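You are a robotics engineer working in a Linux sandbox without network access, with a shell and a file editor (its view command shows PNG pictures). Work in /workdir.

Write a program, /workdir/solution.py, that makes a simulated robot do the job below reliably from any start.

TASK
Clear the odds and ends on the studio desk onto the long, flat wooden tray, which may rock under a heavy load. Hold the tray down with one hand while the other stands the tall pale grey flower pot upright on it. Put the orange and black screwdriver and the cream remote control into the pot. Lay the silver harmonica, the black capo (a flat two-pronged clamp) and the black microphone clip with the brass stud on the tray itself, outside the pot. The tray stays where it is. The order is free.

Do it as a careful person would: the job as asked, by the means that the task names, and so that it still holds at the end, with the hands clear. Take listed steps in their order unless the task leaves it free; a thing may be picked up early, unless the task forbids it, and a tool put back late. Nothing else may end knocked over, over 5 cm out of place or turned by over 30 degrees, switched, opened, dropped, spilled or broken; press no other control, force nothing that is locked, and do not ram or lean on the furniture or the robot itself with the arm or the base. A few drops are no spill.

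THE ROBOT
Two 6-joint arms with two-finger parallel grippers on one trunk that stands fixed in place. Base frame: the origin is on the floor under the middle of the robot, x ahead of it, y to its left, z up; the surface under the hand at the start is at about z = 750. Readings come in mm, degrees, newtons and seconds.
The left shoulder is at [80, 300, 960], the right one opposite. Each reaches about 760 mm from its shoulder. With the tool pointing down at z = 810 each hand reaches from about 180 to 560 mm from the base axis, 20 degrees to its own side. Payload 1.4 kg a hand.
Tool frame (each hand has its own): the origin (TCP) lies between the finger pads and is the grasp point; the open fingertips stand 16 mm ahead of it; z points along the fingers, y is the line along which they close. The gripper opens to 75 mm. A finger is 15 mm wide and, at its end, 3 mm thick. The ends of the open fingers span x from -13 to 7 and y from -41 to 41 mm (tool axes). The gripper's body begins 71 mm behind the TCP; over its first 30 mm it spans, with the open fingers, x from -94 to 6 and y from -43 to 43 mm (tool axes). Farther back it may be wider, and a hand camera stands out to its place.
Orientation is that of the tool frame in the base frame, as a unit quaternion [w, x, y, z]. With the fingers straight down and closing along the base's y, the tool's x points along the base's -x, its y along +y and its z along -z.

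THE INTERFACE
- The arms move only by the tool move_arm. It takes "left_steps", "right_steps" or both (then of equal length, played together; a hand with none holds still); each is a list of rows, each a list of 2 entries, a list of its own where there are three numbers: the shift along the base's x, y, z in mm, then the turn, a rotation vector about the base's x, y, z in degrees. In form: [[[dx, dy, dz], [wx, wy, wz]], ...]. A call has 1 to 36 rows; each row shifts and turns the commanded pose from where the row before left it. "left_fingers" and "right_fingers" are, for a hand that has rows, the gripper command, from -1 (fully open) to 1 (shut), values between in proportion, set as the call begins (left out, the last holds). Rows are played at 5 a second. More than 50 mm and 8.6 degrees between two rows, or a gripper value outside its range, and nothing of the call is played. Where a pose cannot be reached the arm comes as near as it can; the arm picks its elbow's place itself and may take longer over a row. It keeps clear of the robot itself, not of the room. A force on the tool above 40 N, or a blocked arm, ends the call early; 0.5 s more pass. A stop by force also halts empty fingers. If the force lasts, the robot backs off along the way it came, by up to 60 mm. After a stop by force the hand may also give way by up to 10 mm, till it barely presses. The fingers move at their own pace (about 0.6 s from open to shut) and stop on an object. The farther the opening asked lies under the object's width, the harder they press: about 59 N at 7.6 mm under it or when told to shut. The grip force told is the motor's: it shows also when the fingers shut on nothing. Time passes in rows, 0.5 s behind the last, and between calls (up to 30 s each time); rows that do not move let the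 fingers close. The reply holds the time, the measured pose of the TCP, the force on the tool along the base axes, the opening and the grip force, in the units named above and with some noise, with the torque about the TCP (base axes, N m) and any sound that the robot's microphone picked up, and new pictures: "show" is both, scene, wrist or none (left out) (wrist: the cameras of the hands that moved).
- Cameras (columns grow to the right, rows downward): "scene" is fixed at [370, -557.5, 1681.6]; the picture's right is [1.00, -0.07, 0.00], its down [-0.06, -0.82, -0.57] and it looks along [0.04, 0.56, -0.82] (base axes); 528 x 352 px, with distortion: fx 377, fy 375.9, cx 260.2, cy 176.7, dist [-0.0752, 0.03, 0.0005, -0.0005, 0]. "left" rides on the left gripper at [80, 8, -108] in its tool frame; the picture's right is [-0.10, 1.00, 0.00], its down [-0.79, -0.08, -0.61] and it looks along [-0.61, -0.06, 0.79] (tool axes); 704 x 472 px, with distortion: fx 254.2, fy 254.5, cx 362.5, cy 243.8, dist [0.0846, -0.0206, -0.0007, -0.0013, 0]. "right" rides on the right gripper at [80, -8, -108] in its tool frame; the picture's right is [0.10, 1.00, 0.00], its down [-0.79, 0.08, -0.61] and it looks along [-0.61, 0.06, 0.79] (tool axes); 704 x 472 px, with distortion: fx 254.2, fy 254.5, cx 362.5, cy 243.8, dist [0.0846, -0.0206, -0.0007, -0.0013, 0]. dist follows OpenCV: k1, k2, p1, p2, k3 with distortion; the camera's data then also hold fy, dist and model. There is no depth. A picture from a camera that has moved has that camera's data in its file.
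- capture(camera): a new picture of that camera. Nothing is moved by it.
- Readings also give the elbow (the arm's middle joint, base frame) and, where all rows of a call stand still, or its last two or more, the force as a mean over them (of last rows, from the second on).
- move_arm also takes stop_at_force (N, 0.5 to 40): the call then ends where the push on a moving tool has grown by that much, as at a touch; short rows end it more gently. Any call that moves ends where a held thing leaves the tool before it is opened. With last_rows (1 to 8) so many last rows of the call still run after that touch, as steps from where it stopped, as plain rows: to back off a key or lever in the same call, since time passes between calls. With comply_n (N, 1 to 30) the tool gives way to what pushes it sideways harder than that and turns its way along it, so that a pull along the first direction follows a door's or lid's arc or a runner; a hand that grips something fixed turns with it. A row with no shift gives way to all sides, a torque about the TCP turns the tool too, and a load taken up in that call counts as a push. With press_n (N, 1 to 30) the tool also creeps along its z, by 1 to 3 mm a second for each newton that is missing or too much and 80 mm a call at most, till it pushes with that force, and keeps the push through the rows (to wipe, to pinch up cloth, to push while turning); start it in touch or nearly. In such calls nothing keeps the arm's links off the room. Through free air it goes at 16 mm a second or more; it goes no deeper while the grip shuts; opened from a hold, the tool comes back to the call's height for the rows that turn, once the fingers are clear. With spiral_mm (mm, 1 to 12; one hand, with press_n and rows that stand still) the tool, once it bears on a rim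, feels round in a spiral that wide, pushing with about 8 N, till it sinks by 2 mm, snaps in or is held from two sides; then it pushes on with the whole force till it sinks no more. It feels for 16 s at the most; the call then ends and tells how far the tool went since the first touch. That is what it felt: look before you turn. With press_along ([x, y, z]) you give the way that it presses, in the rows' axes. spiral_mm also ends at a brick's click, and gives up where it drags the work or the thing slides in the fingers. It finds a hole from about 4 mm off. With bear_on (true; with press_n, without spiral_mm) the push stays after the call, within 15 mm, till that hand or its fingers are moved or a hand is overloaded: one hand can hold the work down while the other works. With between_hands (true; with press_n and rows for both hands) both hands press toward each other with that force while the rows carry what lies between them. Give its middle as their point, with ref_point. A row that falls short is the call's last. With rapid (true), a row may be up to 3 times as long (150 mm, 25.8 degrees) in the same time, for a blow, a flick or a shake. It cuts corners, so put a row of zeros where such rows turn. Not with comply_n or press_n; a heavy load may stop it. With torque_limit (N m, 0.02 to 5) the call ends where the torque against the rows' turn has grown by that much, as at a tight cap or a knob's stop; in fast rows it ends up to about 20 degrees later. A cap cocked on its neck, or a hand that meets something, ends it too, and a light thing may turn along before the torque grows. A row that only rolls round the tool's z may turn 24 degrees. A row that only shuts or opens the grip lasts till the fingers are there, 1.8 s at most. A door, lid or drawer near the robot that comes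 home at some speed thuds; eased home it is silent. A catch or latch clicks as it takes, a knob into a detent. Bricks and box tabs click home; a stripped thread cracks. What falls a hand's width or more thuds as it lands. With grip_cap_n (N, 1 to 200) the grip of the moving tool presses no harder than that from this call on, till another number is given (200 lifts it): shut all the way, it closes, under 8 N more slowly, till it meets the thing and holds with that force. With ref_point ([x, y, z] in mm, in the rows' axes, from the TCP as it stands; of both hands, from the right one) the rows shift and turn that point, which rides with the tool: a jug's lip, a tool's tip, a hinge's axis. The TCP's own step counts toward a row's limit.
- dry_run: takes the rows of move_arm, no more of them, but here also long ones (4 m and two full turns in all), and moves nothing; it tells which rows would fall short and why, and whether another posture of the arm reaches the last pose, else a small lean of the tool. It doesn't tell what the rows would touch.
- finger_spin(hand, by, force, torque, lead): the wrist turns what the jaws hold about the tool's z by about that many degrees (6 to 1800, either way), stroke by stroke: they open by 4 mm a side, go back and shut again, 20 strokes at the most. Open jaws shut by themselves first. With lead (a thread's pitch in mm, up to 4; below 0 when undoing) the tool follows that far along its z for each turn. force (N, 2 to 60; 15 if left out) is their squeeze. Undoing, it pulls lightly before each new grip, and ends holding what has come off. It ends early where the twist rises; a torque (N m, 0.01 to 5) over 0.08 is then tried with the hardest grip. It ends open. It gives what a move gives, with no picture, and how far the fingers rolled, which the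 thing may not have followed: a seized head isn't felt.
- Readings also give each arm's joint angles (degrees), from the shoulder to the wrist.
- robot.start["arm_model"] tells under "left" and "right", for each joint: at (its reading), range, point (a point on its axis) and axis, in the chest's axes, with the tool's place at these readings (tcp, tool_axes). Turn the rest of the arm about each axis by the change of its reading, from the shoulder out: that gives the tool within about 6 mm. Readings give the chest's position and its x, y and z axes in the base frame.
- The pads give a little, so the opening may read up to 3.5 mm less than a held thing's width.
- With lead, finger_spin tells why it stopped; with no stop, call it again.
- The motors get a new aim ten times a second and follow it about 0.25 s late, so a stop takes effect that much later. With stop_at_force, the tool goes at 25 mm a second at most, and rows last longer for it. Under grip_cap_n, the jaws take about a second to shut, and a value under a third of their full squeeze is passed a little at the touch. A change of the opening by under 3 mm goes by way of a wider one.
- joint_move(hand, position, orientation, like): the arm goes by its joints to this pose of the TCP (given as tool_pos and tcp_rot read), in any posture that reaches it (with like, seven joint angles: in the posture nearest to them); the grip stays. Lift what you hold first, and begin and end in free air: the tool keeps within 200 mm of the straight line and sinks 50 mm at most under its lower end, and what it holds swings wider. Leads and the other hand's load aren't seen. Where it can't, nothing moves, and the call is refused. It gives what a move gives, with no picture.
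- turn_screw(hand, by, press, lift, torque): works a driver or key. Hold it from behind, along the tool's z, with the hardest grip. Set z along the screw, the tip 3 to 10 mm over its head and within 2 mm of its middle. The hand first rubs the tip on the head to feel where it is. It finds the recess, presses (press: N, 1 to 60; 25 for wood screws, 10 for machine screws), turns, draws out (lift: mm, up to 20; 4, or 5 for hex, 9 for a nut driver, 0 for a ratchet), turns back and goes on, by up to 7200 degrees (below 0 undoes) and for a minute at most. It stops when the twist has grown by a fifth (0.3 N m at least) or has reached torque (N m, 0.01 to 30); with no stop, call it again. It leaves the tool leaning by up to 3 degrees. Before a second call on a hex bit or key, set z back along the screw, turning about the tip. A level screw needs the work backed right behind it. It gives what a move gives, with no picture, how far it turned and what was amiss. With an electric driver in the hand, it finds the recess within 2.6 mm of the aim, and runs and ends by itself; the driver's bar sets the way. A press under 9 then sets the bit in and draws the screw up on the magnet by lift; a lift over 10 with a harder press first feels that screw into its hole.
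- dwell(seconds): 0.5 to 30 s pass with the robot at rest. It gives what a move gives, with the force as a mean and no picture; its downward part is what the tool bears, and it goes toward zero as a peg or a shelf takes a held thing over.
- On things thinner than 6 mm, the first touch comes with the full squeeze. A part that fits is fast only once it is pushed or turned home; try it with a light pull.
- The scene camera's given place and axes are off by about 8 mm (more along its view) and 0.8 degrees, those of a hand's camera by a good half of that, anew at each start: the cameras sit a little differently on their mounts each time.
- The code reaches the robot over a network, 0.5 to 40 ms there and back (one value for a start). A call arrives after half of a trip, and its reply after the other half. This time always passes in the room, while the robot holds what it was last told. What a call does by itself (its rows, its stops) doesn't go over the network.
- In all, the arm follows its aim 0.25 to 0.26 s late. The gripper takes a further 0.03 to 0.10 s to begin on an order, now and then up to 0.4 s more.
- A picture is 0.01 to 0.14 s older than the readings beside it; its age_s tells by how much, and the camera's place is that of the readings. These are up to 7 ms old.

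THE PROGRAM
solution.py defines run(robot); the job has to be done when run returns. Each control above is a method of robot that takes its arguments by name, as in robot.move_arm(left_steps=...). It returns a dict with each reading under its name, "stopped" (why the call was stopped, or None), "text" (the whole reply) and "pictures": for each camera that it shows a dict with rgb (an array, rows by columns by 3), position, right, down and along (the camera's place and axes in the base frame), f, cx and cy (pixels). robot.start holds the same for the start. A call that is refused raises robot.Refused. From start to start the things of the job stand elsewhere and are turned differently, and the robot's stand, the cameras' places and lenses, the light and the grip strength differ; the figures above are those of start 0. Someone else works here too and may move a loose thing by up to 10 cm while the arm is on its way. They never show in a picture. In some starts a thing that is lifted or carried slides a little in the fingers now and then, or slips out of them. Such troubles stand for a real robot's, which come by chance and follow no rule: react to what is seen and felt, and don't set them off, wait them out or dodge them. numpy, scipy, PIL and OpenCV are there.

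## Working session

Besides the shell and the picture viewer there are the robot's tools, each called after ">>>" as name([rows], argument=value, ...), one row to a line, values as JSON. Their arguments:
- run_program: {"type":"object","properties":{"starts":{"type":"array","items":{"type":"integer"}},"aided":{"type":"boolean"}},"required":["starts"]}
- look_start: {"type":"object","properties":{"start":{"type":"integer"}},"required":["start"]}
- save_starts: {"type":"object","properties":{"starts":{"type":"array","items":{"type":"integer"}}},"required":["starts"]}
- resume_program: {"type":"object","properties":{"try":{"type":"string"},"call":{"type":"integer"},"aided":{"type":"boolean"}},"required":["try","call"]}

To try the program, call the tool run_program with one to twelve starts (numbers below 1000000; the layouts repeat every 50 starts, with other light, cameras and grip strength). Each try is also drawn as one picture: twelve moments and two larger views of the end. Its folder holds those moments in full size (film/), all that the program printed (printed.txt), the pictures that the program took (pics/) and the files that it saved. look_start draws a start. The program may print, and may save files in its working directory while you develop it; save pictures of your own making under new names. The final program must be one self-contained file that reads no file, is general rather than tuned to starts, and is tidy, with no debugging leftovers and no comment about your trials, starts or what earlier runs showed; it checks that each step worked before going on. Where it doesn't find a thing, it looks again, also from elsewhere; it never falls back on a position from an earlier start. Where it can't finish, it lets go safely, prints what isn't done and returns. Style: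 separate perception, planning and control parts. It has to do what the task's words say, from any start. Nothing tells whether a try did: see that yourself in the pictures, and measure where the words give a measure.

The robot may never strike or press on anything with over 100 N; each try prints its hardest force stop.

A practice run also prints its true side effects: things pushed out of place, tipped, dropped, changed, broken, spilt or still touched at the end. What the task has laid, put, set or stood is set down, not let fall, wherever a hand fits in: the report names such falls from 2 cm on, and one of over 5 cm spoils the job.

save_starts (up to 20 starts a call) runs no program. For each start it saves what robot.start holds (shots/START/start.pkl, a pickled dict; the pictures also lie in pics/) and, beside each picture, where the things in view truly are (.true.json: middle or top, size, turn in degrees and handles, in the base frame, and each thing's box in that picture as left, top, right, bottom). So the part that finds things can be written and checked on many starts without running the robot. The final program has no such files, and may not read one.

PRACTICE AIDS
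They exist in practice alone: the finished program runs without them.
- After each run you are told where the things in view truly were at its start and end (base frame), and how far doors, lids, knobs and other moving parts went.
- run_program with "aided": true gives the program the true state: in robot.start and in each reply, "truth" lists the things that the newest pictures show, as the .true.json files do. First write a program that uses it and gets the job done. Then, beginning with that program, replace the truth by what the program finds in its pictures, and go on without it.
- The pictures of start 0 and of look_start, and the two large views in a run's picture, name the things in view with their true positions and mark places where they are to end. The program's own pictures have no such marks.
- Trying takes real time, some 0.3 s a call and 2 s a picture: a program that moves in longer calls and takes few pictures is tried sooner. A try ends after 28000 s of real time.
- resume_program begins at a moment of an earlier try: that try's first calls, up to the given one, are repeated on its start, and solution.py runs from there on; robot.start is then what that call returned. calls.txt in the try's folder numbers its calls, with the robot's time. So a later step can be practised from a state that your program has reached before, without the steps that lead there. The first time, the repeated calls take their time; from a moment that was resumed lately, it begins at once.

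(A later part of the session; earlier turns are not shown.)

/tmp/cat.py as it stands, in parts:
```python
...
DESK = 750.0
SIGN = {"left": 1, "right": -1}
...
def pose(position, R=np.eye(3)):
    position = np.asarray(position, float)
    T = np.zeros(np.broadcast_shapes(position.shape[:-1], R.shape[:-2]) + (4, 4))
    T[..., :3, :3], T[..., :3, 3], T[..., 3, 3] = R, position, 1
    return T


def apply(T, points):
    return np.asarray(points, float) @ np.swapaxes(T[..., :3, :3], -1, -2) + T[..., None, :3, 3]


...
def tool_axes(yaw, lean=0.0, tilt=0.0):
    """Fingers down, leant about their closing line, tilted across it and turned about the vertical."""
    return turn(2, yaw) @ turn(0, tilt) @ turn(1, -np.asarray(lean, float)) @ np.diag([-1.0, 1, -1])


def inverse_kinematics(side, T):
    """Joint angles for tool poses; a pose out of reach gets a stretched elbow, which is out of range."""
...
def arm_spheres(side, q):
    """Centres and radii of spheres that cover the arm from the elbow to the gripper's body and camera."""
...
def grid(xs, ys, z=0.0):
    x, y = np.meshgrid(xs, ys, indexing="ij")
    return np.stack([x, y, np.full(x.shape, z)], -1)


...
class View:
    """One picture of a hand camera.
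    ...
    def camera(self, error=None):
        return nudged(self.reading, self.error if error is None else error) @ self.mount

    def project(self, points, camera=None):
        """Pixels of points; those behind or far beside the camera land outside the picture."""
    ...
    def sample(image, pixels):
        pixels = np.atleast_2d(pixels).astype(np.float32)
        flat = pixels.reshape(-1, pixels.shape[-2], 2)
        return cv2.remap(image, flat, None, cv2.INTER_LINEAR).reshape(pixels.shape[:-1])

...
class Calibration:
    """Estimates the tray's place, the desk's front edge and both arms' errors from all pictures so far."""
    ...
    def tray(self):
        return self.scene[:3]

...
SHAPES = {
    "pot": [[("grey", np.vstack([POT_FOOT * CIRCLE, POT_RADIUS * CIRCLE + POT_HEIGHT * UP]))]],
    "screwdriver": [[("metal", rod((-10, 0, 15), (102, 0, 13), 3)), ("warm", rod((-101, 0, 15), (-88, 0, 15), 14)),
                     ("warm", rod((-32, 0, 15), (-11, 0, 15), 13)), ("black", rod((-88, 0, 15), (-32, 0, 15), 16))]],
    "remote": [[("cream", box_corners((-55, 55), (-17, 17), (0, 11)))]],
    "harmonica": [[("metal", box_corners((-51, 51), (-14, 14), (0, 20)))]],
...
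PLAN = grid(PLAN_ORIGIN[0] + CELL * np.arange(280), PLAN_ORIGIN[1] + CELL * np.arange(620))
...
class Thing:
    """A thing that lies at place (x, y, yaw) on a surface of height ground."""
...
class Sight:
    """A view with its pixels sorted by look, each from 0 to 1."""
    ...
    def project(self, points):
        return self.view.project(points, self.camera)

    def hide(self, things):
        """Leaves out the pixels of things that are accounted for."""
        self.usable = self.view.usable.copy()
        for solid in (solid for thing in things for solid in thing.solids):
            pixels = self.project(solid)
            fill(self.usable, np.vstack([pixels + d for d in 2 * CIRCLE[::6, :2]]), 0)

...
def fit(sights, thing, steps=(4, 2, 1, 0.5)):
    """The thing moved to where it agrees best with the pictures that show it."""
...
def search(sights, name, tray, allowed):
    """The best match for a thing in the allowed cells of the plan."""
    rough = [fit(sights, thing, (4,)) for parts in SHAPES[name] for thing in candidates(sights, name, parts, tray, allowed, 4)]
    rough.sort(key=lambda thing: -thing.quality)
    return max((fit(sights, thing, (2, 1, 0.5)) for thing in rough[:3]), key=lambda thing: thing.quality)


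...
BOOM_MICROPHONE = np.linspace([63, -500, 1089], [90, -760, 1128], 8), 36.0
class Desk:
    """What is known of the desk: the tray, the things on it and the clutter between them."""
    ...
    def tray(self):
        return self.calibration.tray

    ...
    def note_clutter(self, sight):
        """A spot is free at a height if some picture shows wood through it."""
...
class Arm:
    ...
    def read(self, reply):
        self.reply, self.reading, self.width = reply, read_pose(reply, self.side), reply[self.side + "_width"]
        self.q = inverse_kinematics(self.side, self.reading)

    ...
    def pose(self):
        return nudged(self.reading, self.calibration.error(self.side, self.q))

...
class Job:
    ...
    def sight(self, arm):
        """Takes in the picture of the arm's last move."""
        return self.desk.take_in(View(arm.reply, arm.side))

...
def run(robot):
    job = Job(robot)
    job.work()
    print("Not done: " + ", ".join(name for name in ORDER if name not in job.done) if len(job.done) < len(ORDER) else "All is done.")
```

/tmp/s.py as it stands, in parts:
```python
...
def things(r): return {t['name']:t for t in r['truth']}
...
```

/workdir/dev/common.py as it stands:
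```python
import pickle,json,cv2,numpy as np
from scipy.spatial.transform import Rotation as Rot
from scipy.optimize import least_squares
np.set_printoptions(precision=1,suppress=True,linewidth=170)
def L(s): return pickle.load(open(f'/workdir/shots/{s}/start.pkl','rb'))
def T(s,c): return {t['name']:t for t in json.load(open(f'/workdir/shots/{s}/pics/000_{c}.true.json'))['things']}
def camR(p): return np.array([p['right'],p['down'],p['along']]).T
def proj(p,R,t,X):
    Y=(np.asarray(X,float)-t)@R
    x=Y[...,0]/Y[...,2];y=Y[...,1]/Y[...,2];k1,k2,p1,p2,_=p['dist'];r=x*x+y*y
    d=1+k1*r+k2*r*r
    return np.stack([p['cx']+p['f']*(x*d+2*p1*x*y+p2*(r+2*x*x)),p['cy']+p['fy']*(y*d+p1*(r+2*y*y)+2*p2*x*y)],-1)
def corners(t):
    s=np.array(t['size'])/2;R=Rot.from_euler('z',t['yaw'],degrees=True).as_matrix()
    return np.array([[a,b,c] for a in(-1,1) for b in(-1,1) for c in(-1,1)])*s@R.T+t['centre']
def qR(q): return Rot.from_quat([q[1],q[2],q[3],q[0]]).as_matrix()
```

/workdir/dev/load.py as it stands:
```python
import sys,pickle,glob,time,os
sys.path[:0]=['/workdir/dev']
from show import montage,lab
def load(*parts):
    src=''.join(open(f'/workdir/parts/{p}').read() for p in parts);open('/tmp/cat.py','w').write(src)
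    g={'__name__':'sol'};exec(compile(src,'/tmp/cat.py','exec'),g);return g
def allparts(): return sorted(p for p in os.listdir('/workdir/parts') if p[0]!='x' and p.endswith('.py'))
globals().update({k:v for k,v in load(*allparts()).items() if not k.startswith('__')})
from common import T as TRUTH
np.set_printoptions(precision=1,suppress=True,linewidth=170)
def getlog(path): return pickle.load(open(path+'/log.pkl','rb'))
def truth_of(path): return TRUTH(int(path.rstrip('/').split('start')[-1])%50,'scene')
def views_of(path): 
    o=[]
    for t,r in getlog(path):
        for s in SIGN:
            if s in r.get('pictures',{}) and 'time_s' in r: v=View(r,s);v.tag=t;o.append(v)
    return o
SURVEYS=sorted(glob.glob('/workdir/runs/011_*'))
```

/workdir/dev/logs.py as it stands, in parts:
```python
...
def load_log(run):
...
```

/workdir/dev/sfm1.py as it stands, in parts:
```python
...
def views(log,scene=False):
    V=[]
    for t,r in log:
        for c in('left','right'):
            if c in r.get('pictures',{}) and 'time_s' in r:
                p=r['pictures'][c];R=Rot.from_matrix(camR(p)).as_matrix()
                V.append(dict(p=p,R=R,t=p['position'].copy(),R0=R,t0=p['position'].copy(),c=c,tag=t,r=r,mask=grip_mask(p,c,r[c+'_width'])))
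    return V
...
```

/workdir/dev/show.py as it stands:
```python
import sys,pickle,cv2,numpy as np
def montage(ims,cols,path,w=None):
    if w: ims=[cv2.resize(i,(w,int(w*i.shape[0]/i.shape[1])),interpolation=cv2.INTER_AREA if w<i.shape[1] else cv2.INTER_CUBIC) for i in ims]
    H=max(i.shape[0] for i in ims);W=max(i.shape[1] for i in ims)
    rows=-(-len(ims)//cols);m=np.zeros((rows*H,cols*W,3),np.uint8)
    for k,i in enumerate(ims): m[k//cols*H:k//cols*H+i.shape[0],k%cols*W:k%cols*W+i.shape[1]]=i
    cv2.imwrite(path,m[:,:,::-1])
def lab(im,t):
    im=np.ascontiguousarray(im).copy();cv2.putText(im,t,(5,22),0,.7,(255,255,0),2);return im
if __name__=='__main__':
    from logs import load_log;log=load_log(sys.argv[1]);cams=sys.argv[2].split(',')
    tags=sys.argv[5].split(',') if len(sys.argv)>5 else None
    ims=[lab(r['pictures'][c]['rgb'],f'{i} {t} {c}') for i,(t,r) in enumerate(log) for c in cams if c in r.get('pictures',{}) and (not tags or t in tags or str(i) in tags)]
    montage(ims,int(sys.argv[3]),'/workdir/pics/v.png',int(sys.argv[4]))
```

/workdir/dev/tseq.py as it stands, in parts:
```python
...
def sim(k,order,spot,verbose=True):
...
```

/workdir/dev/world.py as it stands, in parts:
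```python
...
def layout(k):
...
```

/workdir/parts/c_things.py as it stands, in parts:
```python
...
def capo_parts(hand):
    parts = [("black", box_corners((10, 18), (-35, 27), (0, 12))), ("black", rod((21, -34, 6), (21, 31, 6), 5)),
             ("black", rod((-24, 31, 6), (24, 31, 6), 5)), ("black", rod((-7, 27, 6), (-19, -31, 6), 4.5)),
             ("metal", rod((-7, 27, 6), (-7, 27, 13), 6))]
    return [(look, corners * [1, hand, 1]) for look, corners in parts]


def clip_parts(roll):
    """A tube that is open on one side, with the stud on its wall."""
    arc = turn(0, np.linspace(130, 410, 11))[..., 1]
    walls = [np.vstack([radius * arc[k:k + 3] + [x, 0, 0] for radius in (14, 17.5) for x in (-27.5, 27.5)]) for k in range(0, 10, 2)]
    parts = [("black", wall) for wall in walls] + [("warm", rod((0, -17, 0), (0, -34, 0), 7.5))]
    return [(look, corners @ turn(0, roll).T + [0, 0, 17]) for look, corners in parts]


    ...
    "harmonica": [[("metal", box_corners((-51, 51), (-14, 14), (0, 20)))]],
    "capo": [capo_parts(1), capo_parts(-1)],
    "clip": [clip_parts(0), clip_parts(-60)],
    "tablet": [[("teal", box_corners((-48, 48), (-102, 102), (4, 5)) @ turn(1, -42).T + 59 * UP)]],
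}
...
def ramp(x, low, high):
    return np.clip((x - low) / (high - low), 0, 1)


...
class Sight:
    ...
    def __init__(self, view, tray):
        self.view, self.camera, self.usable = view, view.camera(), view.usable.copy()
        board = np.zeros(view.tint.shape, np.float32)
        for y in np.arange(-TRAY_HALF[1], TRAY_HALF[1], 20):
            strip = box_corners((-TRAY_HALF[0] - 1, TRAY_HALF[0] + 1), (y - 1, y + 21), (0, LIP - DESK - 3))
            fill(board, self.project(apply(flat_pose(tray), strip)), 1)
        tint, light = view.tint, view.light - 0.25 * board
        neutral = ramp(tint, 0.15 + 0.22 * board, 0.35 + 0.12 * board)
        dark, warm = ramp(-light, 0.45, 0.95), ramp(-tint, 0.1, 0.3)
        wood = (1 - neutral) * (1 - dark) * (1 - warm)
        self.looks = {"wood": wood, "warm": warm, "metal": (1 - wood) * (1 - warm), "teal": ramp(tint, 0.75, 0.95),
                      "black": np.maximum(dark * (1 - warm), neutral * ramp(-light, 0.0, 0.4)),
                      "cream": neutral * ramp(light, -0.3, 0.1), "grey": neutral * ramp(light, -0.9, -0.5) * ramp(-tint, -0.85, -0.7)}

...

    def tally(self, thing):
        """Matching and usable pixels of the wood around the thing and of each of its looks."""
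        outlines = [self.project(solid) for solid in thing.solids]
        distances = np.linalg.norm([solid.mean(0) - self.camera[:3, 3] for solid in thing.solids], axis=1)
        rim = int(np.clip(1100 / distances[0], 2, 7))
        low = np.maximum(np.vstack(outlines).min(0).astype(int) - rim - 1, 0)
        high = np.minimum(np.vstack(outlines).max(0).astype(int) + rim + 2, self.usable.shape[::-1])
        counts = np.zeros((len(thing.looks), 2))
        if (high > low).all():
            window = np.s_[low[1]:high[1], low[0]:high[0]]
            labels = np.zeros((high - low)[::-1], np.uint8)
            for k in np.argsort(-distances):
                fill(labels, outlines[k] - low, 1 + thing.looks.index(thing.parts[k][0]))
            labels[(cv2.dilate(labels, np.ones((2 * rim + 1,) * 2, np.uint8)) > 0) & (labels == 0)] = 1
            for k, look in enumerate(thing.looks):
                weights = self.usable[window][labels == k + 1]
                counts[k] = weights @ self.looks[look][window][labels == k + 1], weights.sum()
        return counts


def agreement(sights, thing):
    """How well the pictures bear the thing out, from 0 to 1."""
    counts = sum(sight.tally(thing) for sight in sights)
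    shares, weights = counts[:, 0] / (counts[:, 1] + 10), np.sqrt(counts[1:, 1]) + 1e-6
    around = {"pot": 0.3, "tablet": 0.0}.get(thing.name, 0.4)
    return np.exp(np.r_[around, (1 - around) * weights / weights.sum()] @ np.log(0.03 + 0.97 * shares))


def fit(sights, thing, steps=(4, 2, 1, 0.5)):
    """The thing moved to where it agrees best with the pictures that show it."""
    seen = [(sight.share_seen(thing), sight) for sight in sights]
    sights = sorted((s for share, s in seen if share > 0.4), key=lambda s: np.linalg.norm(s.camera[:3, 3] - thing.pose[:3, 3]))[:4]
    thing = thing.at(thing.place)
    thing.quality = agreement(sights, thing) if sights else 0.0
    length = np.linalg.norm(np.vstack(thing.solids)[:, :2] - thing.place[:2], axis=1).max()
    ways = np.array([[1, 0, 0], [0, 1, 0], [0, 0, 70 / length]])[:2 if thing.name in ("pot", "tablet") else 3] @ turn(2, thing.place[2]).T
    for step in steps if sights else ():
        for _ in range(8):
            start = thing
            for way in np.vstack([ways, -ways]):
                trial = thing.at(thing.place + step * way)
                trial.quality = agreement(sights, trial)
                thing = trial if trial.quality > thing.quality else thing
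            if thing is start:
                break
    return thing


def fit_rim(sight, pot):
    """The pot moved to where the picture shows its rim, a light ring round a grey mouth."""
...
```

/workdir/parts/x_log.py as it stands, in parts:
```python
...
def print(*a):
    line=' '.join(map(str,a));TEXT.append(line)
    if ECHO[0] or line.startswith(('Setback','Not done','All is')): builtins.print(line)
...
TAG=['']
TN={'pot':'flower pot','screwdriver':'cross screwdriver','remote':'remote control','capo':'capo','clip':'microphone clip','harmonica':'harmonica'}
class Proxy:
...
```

View /workdir/pics/v.png

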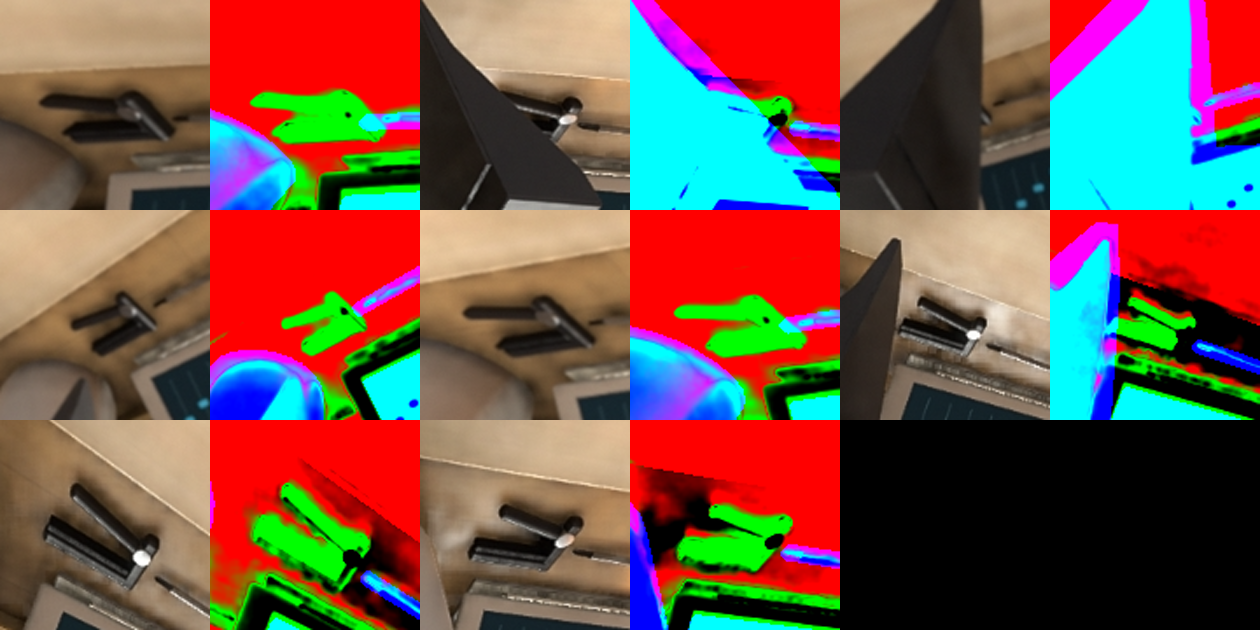

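```bash
cd /workdir/dev && cat cache.py; cat > bench.py <<'E'
# true against best false quality for each thing in each survey
from load import *
import world
from multiprocessing import Pool
cv2.setNumThreads(1)
def survey(run):
    f='/tmp/cal_'+run.split('/')[-1]+'.pkl'
    from logs import load_log
    V=[View(r,s) for t,r in load_log(run) for s in SIGN if s in r.get('pictures',{})][:8]
    if os.path.exists(f):
        C=Calibration.__new__(Calibration);d,vs=pickle.load(open(f,'rb'));C.__dict__.update(d);C.views=V
        for v,x in zip(V,vs): v.__dict__.update(x)
        return C
    C=Calibration(V);pickle.dump(({k:v for k,v in C.__dict__.items() if k!='views'},[{k:x for k,x in v.__dict__.items() if k!='lens'} for v in V]),open(f,'wb'));return C
def truth(run,C):
    L=world.layout(int(run.split('start')[-1])%50);o=np.r_[C.tray[:2]-L.tray[:2],0]
    return {n:Thing(n,SHAPES[n][[p is t.parts for p in world.SHAPES[n]].index(True)],t.place+o,DESK) for n,t in L.things.items()}
def one(run):
    C=survey(run);T=truth(run,C);S=[Sight(v,C.tray) for v in C.views];done=[];out=[];ims=[]
    allowed=(PLAN[...,0]>C.scene[3])&(PLAN[...,0]<C.scene[3]+360)&(abs(PLAN[...,1]-C.tray[1])<520)
    for n in SHAPES:
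        if n=='tablet': continue
        for s in S: s.hide(done)
        t=fit(S,T[n]);done.append(t)
        for s in S: s.hide(done)
        f=search(S,n,C.tray,allowed&(np.linalg.norm(PLAN[...,:2]-t.place[:2],axis=-1)>40))
        out.append('%s %.2f/%.2f e%2d (%4d %4d)'%(n[:3],t.quality,f.quality,np.linalg.norm(t.place[:2]-T[n].place[:2]),*(f.place[:2]-C.tray[:2]+[450,-10])))
    return run.split('/')[-1][:3]+'s'+run.split('start')[-1].ljust(3)+' '.join(out)
RUNS=sorted(r for r in glob.glob('/workdir/runs/0[1-9]*') if os.path.exists(r+'/log.pkl') and r.split('/')[-1]>'011' and '012_' not in r)
if __name__=='__main__':
    with Pool(2) as p:
        for l in p.imap(one,[r for r in RUNS if len(sys.argv)<2 or any(a in r for a in sys.argv[1:])]): print(l,flush=True)
E
time python bench.py
```

```text
from load import *
def calib(p,n=None):
    V=views_of(p)[:n];C=Calibration(V[:8])
    for v in V[8:]: C.add(v)
    return C
011s23 pot 0.78/0.51 e 2 ( 480 -325) scr 0.72/0.42 e 3 ( 588 -437) rem 0.94/0.59 e 1 ( 649   44) har 0.79/0.76 e 4 ( 470 -495) cap 0.84/0.66 e 0 ( 491 -523) cli 0.75/0.45 e 1 ( 481 -521)
011s36 pot 0.69/0.50 e 4 ( 468 -321) scr 0.68/0.54 e 4 ( 656  225) rem 0.84/0.61 e 2 ( 542 -247) har 0.79/0.74 e 1 ( 455 -498) cap 0.71/0.63 e 2 ( 614  265) cli 0.65/0.48 e 5 ( 465 -522)
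011s39 pot 0.80/0.52 e 2 ( 504 -298) scr 0.69/0.52 e 4 ( 502  333) rem 0.89/0.60 e 1 ( 667   12) har 0.79/0.75 e 3 ( 486 -467) cap 0.88/0.62 e 0 ( 507 -442) cli 0.80/0.44 e 1 ( 493 -492)
011s4  pot 0.74/0.52 e 5 ( 415 -308) scr 0.68/0.37 e 4 ( 576   28) rem 0.87/0.57 e 0 ( 421  507) har 0.83/0.77 e 0 ( 458 -495) cap 0.81/0.66 e 0 ( 471 -519) cli 0.67/0.48 e 3 ( 459 -531)
011s44 pot 0.77/0.47 e 2 ( 488 -309) scr 0.76/0.54 e 3 ( 653  274) rem 0.90/0.57 e 1 ( 421  426) har 0.86/0.78 e 2 ( 463 -492) cap 0.85/0.70 e 0 ( 626  233) cli 0.77/0.45 e 3 ( 475 -521)
011s9  pot 0.77/0.55 e 4 ( 483 -315) scr 0.78/0.38 e 2 ( 433  259) rem 0.86/0.65 e 1 ( 384  275) har 0.83/0.79 e 3 ( 461 -492) cap 0.82/0.66 e 0 ( 482 -529) cli 0.84/0.48 e 0 ( 473 -521)
013s5  pot 0.79/0.49 e 2 ( 468 -337) scr 0.78/0.37 e 5 ( 435  258) rem 0.90/0.62 e 1 ( 390  272) har 0.84/0.80 e 3 ( 463 -491) cap 0.83/0.67 e 2 ( 484 -525) cli 0.83/0.47 e 0 ( 474 -520)
014s1  pot 0.71/0.51 e 6 ( 474 -322) scr 0.67/0.37 e 5 ( 553  259) rem 0.82/0.55 e 2 ( 416  362) har 0.79/0.75 e 0 ( 460 -492) cap 0.60/0.64 e 4 ( 481 -463) cli 0.79/0.48 e 2 ( 472 -520)
014s3  pot 0.77/0.53 e 0 ( 473 -334) scr 0.71/0.42 e 4 ( 516  226) rem 0.89/0.57 e 1 ( 421  458) har 0.81/0.75 e 3 ( 463 -492) cap 0.78/0.65 e 2 ( 483 -527) cli 0.76/0.48 e 1 ( 474 -520)
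014s4  pot 0.75/0.51 e 4 ( 417 -303) scr 0.69/0.36 e 4 ( 579   22) rem 0.87/0.57 e 0 ( 422  512) har 0.82/0.77 e 0 ( 460 -495) cap 0.81/0.64 e 0 ( 481 -529) cli 0.68/0.49 e 4 ( 461 -531)
014s9  pot 0.77/0.54 e 1 ( 484 -321) scr 0.78/0.38 e 3 ( 436  260) rem 0.86/0.65 e 1 ( 384  274) har 0.83/0.79 e 5 ( 461 -493) cap 0.82/0.66 e 0 ( 482 -529) cli 0.84/0.48 e 0 ( 472 -521)
real	1m34.324s
user	2m46.474s
sys	0m5.652s
```

```bash
cd /workdir/dev && cat > t5.py <<'E'
from bench import *
ims=[];sc=np.full((420,640,3),255,np.uint8)
def dots(v,P,col):
    px=v.project(P.reshape(-1,3));u=v.sample(v.usable,px)[0]>.9 if 0 else v.sample(v.usable,px)>.9
    for t,l in zip(v.sample(v.tint,px)[u],v.sample(v.light,px)[u]): cv2.circle(sc,(int(160+t*400),int(130-l*140)),1,col,-1)
for run in RUNS:
    C=survey(run);T=truth(run,C);o=np.r_[C.tray[:2]-[450,-10],0]
    if run.endswith(('23','39')): continue
    for v in C.views:
        if np.linalg.norm(v.camera()[:2,3]-T['capo'].place[:2])<300: dots(v,grid([535,540,610],np.arange(-90,140,9.),DESK)+o,(200,120,0))
        if v.side=='right': dots(v,apply(T['remote'].pose,grid(np.arange(-45,46,9.),[-10,10],11)),(0,200,0));dots(v,grid(np.arange(430,500,12.),[-480,-500],765)+o,(0,0,0))
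        else: dots(v,apply(T['harmonica'].pose,grid(np.arange(-40,41,9.),[-7,7],20)),(0,0,255))
    if run.endswith(('start1','start9','start36')):
        for v in C.views[2:5]:
            c=v.project(T['harmonica'].pose[None,:3,3])[0].astype(int)
            if 0<c[0]<704 and 0<c[1]<472: ims.append(cv2.copyMakeBorder(v.lens['rgb'],70,70,70,70,0)[c[1]:c[1]+140,c[0]:c[0]+140])
for t in np.arange(-.2,1.1,.2): cv2.putText(sc,'%.1f'%t,(int(150+t*400),415),0,.4,(0,0,0))
for l in np.arange(-2,1,.5): cv2.putText(sc,'%.1f'%l,(2,int(134-l*140)),0,.4,(0,0,0))
m=np.zeros((420,560,3),np.uint8)
for k,i in enumerate(ims[:12]): m[k//4*140:k//4*140+140,k%4*140:k%4*140+140]=i
cv2.imwrite('/workdir/pics/v.png',np.hstack([sc,m])[:,:,::-1])
E
python t5.py
```

```text
(no output)
```

View /workdir/pics/v.png

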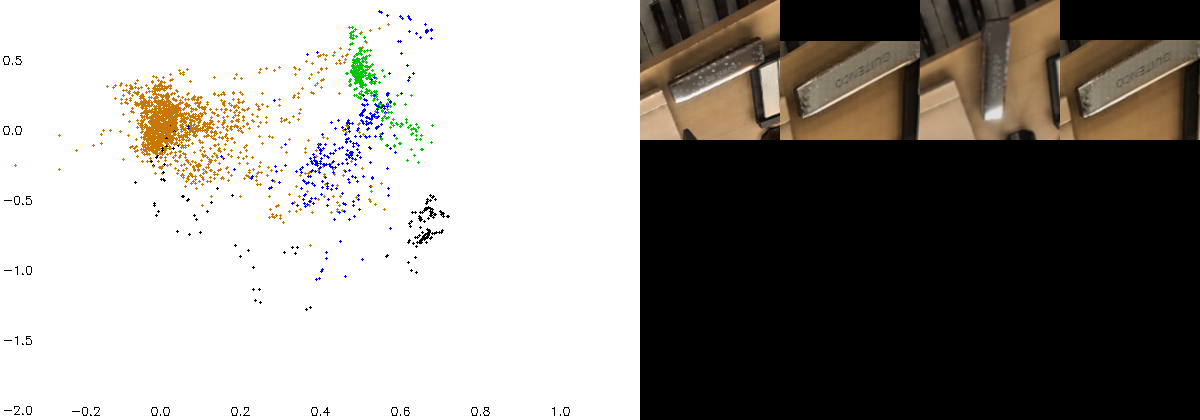

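```bash
cd /workdir && python - <<'E'
s=open('parts/c_things.py').read()
s=s.replace('''        neutral = ramp(tint, 0.15 + 0.22 * board, 0.35 + 0.12 * board)
''','''        pale = np.maximum(board, 0.85 * ramp(light, -0.05, 0.2))  # the tray's wood, and glare on the desk
        neutral = ramp(tint, 0.15 + 0.22 * pale, 0.35 + 0.12 * pale)
''')
s=s.replace('''"metal": (1 - wood) * (1 - warm), "teal"''','''"teal"''').replace('''                      "black": np.maximum(''','''                      "metal": (1 - wood) * (1 - warm) * (1 - 0.7 * ramp(tint, 0.55, 0.65) * ramp(-light, 0.1, 0.5)),
                      "black": np.maximum(''')
s=s.replace('''    def tally(self, thing):
        """Matching and usable pixels of the wood around the thing and of each of its looks."""''','''    def tally(self, thing, band):
        """Matching and usable pixels of the wood in a band round the thing, and of each of its looks."""''').replace("rim = int(np.clip(1100 / distances[0], 2, 7))","rim = band * int(np.clip(1100 / distances[0], 2, 7))")
s=s.replace('''def agreement(sights, thing):
    """How well the pictures bear the thing out, from 0 to 1."""
    counts = sum(sight.tally(thing) for sight in sights)''','''def agreement(sights, thing, band=1):
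    """How well the pictures bear the thing out, from 0 to 1; a wide band of wood round it counts double."""
    counts = sum(sight.tally(thing, band) for sight in sights)''').replace("np.r_[around, (1 - around)","np.r_[around * min(band, 2), (1 - around)")
s=s.replace('''            if thing is start:
                break
    return thing
''','''            if thing is start:
                break
    if sights and thing.name != "pot":
        thing.quality = agreement(sights, thing, 4)
    return thing
''')
a=s.index('    "capo": [capo_parts(1)');b=s.index('    "clip": [clip_parts(0)');c=s.index('    "tablet"')
s=s[:a]+s[b:c]+s[a:b]+s[c:]
open('parts/c_things.py','w').write(s)
E
cd dev; time python bench.py
```

```text
011s23 pot 0.77/0.51 e 3 ( 480 -325) scr 0.71/0.39 e 3 ( 584   35) rem 0.76/0.44 e 1 ( 426  364) har 0.67/0.62 e 4 ( 455  324) cli 0.78/0.39 e 1 ( 481 -521) cap 0.87/0.51 e 0 ( 471 -520)
011s36 pot 0.70/0.54 e 4 ( 473 -296) scr 0.68/0.44 e 4 ( 662  270) rem 0.82/0.46 e 3 ( 574 -239) har 0.76/0.58 e 2 ( 431  321) cli 0.68/0.37 e 5 ( 576  -29) cap 0.74/0.56 e 2 ( 448 -522)
011s39 pot 0.78/0.52 e 1 ( 504 -298) scr 0.63/0.44 e 3 ( 502  333) rem 0.81/0.45 e 1 ( 667   12) har 0.74/0.55 e 3 ( 666    2) cli 0.80/0.39 e 1 ( 487 -502) cap 0.87/0.54 e 0 ( 575  357)
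011s4  pot 0.68/0.52 e 3 ( 439 -325) scr 0.67/0.34 e 4 ( 577   27) rem 0.80/0.47 e 1 ( 416  364) har 0.73/0.62 e 1 ( 412  360) cli 0.71/0.44 e 3 ( 459 -531) cap 0.84/0.55 e 0 ( 463 -529)
011s44 pot 0.76/0.47 e 1 ( 488 -309) scr 0.77/0.50 e 2 ( 653  275) rem 0.87/0.41 e 1 ( 418  362) har 0.80/0.62 e 1 ( 449  320) cli 0.75/0.39 e 3 ( 475 -521) cap 0.88/0.52 e 1 ( 465 -454)
011s9  pot 0.77/0.55 e 2 ( 484 -315) scr 0.79/0.33 e 3 ( 433  259) rem 0.89/0.62 e 1 ( 385  264) har 0.80/0.60 e 3 ( 433  319) cli 0.84/0.40 e 0 ( 473 -521) cap 0.86/0.48 e 0 ( 465 -462)
013s5  pot 0.79/0.49 e 1 ( 469 -337) scr 0.76/0.33 e 5 ( 431  237) rem 0.88/0.58 e 1 ( 390  271) har 0.78/0.60 e 3 ( 443  320) cli 0.82/0.40 e 0 ( 474 -520) cap 0.85/0.52 e 1 ( 466 -460)
014s1  pot 0.72/0.50 e 6 ( 476 -323) scr 0.69/0.33 e 5 ( 552  248) rem 0.75/0.46 e 1 ( 433  324) har 0.70/0.60 e 1 ( 433  321) cli 0.78/0.40 e 2 ( 472 -519) cap 0.60/0.53 e 4 ( 478 -529)
014s3  pot 0.76/0.53 e 0 ( 473 -334) scr 0.68/0.35 e 5 ( 520  233) rem 0.89/0.41 e 1 ( 421  458) har 0.77/0.64 e 2 ( 433  321) cli 0.78/0.39 e 1 ( 474 -520) cap 0.80/0.52 e 2 ( 465 -527)
014s4  pot 0.69/0.51 e 4 ( 438 -325) scr 0.67/0.33 e 4 ( 578   24) rem 0.79/0.47 e 1 ( 416  365) har 0.73/0.62 e 1 ( 413  359) cli 0.71/0.45 e 3 ( 461 -531) cap 0.85/0.54 e 0 ( 463 -528)
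014s9  pot 0.77/0.54 e 2 ( 484 -321) scr 0.79/0.33 e 3 ( 436  260) rem 0.89/0.62 e 1 ( 385  265) har 0.79/0.60 e 5 ( 433  319) cli 0.84/0.40 e 0 ( 472 -521) cap 0.86/0.48 e 0 ( 467 -461)
real	1m12.877s
user	2m9.794s
sys	0m3.312s
```

```bash
cd /workdir/dev && cat > t6.py <<'E'
from tseq import *
from multiprocessing import Pool
cv2.setNumThreads(1)
N={'p':'pot','c':'capo','l':'clip','h':'harmonica','r':'remote','s':'screwdriver'}
def f(k): t0=time.time();return k,sim(k,[N[c] for c in sys.argv[1]],float(sys.argv[2]),False),time.time()-t0
with Pool(2) as p: R=p.map(f,range(50),1)
for k,s,t in R:
    if min(s)<float(sys.argv[3]): print(k,np.round(s,1),'%.0fs'%t)
print(np.mean([s for k,s,t in R],0),np.mean([t for k,s,t in R]))
E
export OMP_NUM_THREADS=1 OPENBLAS_NUM_THREADS=1; time python t6.py hlcp -110 0.9
```

```text
4 [2.  2.2 0.8 1.4] 3s
11 [2.8 2.2 0.7 1.4] 3s
12 [2.8 2.5 0.7 1.4] 3s
21 [2.4 2.5 0.7 1.4] 4s
29 [2.8 1.6 0.7 1.4] 3s
36 [2.8 1.6 0.9 1.7] 3s
39 [ 2.8  2.2 -9.   1.4] 5s
43 [2.8 1.5 0.8 1.4] 3s
48 [2.8 1.3 0.7 1.4] 3s
49 [2.8 2.2 0.7 1.4] 3s
[2.6 2.2 0.9 1.8] 3.4391061162948606
real	1m28.337s
user	2m46.644s
sys	0m3.333s
```

```bash
cd /workdir/dev && cat > t1.py <<'E'
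from load import *
mic=BOOM_MICROPHONE[0]+[346.4,2.5,0]
for p in ([399,-511,845,-82,35,15],[343,-464,860,-85,20,6],[292,-433,889,-80,12,-5],[285,-422,946,-84,11,-7],[439,-533,835,-80,42,24],[354,-540,871,-110,-13,18]):
    T=pose(p[:3],tool_axes(*p[3:]));q=inverse_kinematics('right',T);c,rad=arm_spheres('right',q)
    d=np.linalg.norm(c[:,None]-mic,axis=-1)-rad[:,None]-36;k=np.unravel_index(d.argmin(),d.shape)
    print(q,'gap',d.min().round(),k[0],k[1],c[k[0]])
from show import *
ims=[]
for r in('013_start5','014_start3','014_start4','014_start9'):
    f=sorted(glob.glob('/workdir/runs/%s/pics/*_right.png'%r));ims.append(lab(cv2.imread(f[-2] if r!='014_start4' else f[-2])[:,:,::-1],r))
montage(ims,2,'/workdir/pics/v.png',600)
E
python t1.py
```

```text
[-28.6  15.  125.8   6.2 109.5  52.3] gap -35.0 7 0 [ 408.3 -490.3 1044.4]
[-29.6   8.8 123.2  31.5 103.   54.5] gap -38.0 7 0 [ 390.5 -488.1 1052.9]
[-29.2   5.1 119.3  51.7 102.4  49.9] gap -36.0 7 0 [ 377.9 -477.7 1065.4]
[-28.    2.  109.4  68.2 103.   55.3] gap -29.0 7 0 [ 377.6 -468.8 1116.9]
[-28.7  21.4 127.2 -12.5 109.5  52.7] gap -21.0 7 0 [ 414.6 -494.1 1030.2]
[-53.4  25.9 103.4  42.9  69.3  56. ] gap 47.0 8 3 [ 308.6 -634.7 1062.7]
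```

View /workdir/pics/v.png

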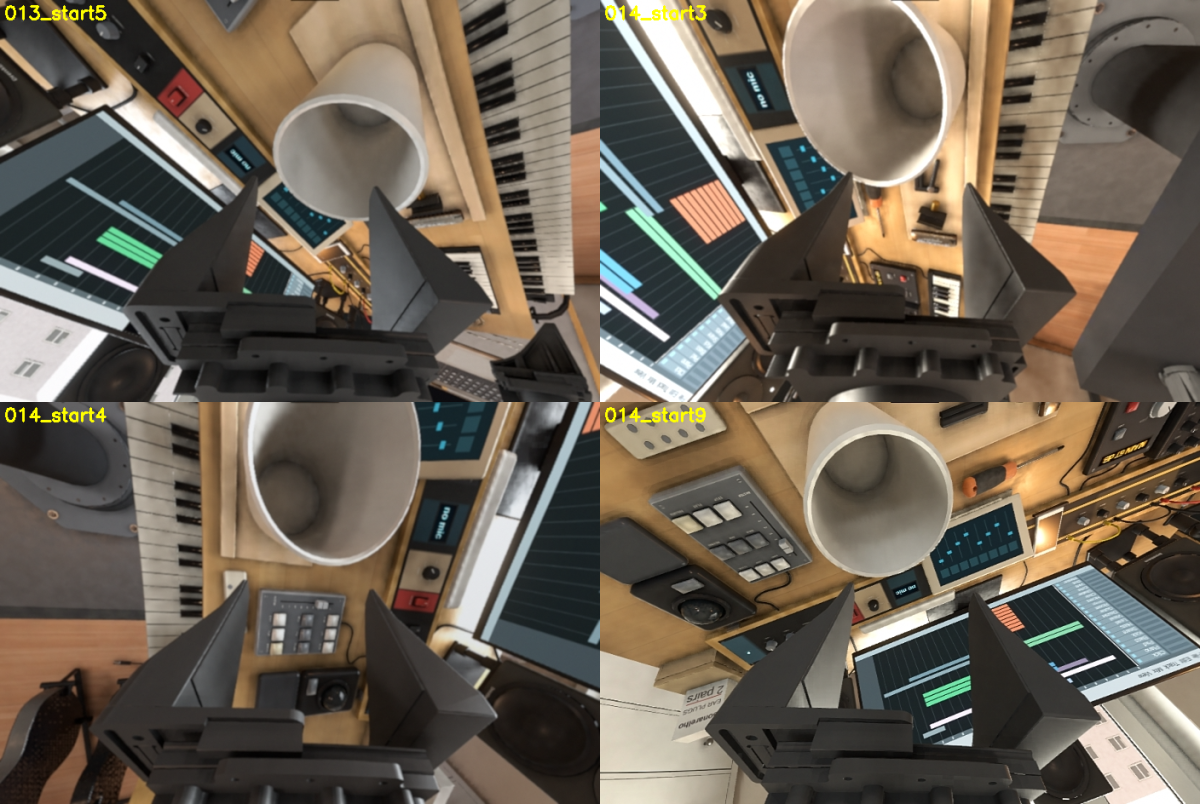

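```bash
cd /workdir/dev && cat > t7.py <<'E'
from bench import *
ims=[]
for run in RUNS[:6]+RUNS[7:9]:
    C=survey(run);D=Desk.__new__(Desk);D.calibration=C;D.things={};D.wood_seen,D.other_seen=np.zeros((2,3)+PLAN.shape[:2],np.float32)
    for v in C.views: D.note_clutter(Sight(v,C.tray))
    solid=(D.wood_seen[0]<0.6)&(PLAN[...,0]>D.front+10)
    op=cv2.morphologyEx(solid.astype(np.uint8),cv2.MORPH_OPEN,np.ones((7,7),np.uint8));_,lb,st,_=cv2.connectedComponentsWithStats(op)
    big=(lb>0)&(st[lb,4]*4>7000)
    im=np.dstack([solid*90+op*165,solid*90+(op>0)*~big*165,solid*90]).astype(np.uint8)[20:240]
    ims.append(lab(im,run[-8:]))
montage(ims,2,'/workdir/pics/v.png')
for p in([230,-300,920],[250,-310,920],[250,-330,900]):
    for yaw in(0,-20): print(p,yaw,inverse_kinematics('right',pose(p,tool_axes(yaw,5))))
E
python t7.py
```

```text
[230, -300, 920] 0 [  0.  -16.3 131.6  59.8  90.    0. ]
[230, -300, 920] -20 [ -2.9 -16.6 131.8  60.1  91.5  17. ]
[250, -310, 920] 0 [ -2.6 -11.6 128.   58.5  89.8  -2.6]
[250, -310, 920] -20 [ -5.3 -11.8 128.2  58.7  91.3  14.7]
[250, -330, 900] 0 [ -7.8  -9.9 131.4  53.5  89.3  -7.8]
[250, -330, 900] -20 [-10.4  -9.9 131.4  53.5  90.8   9.5]
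```

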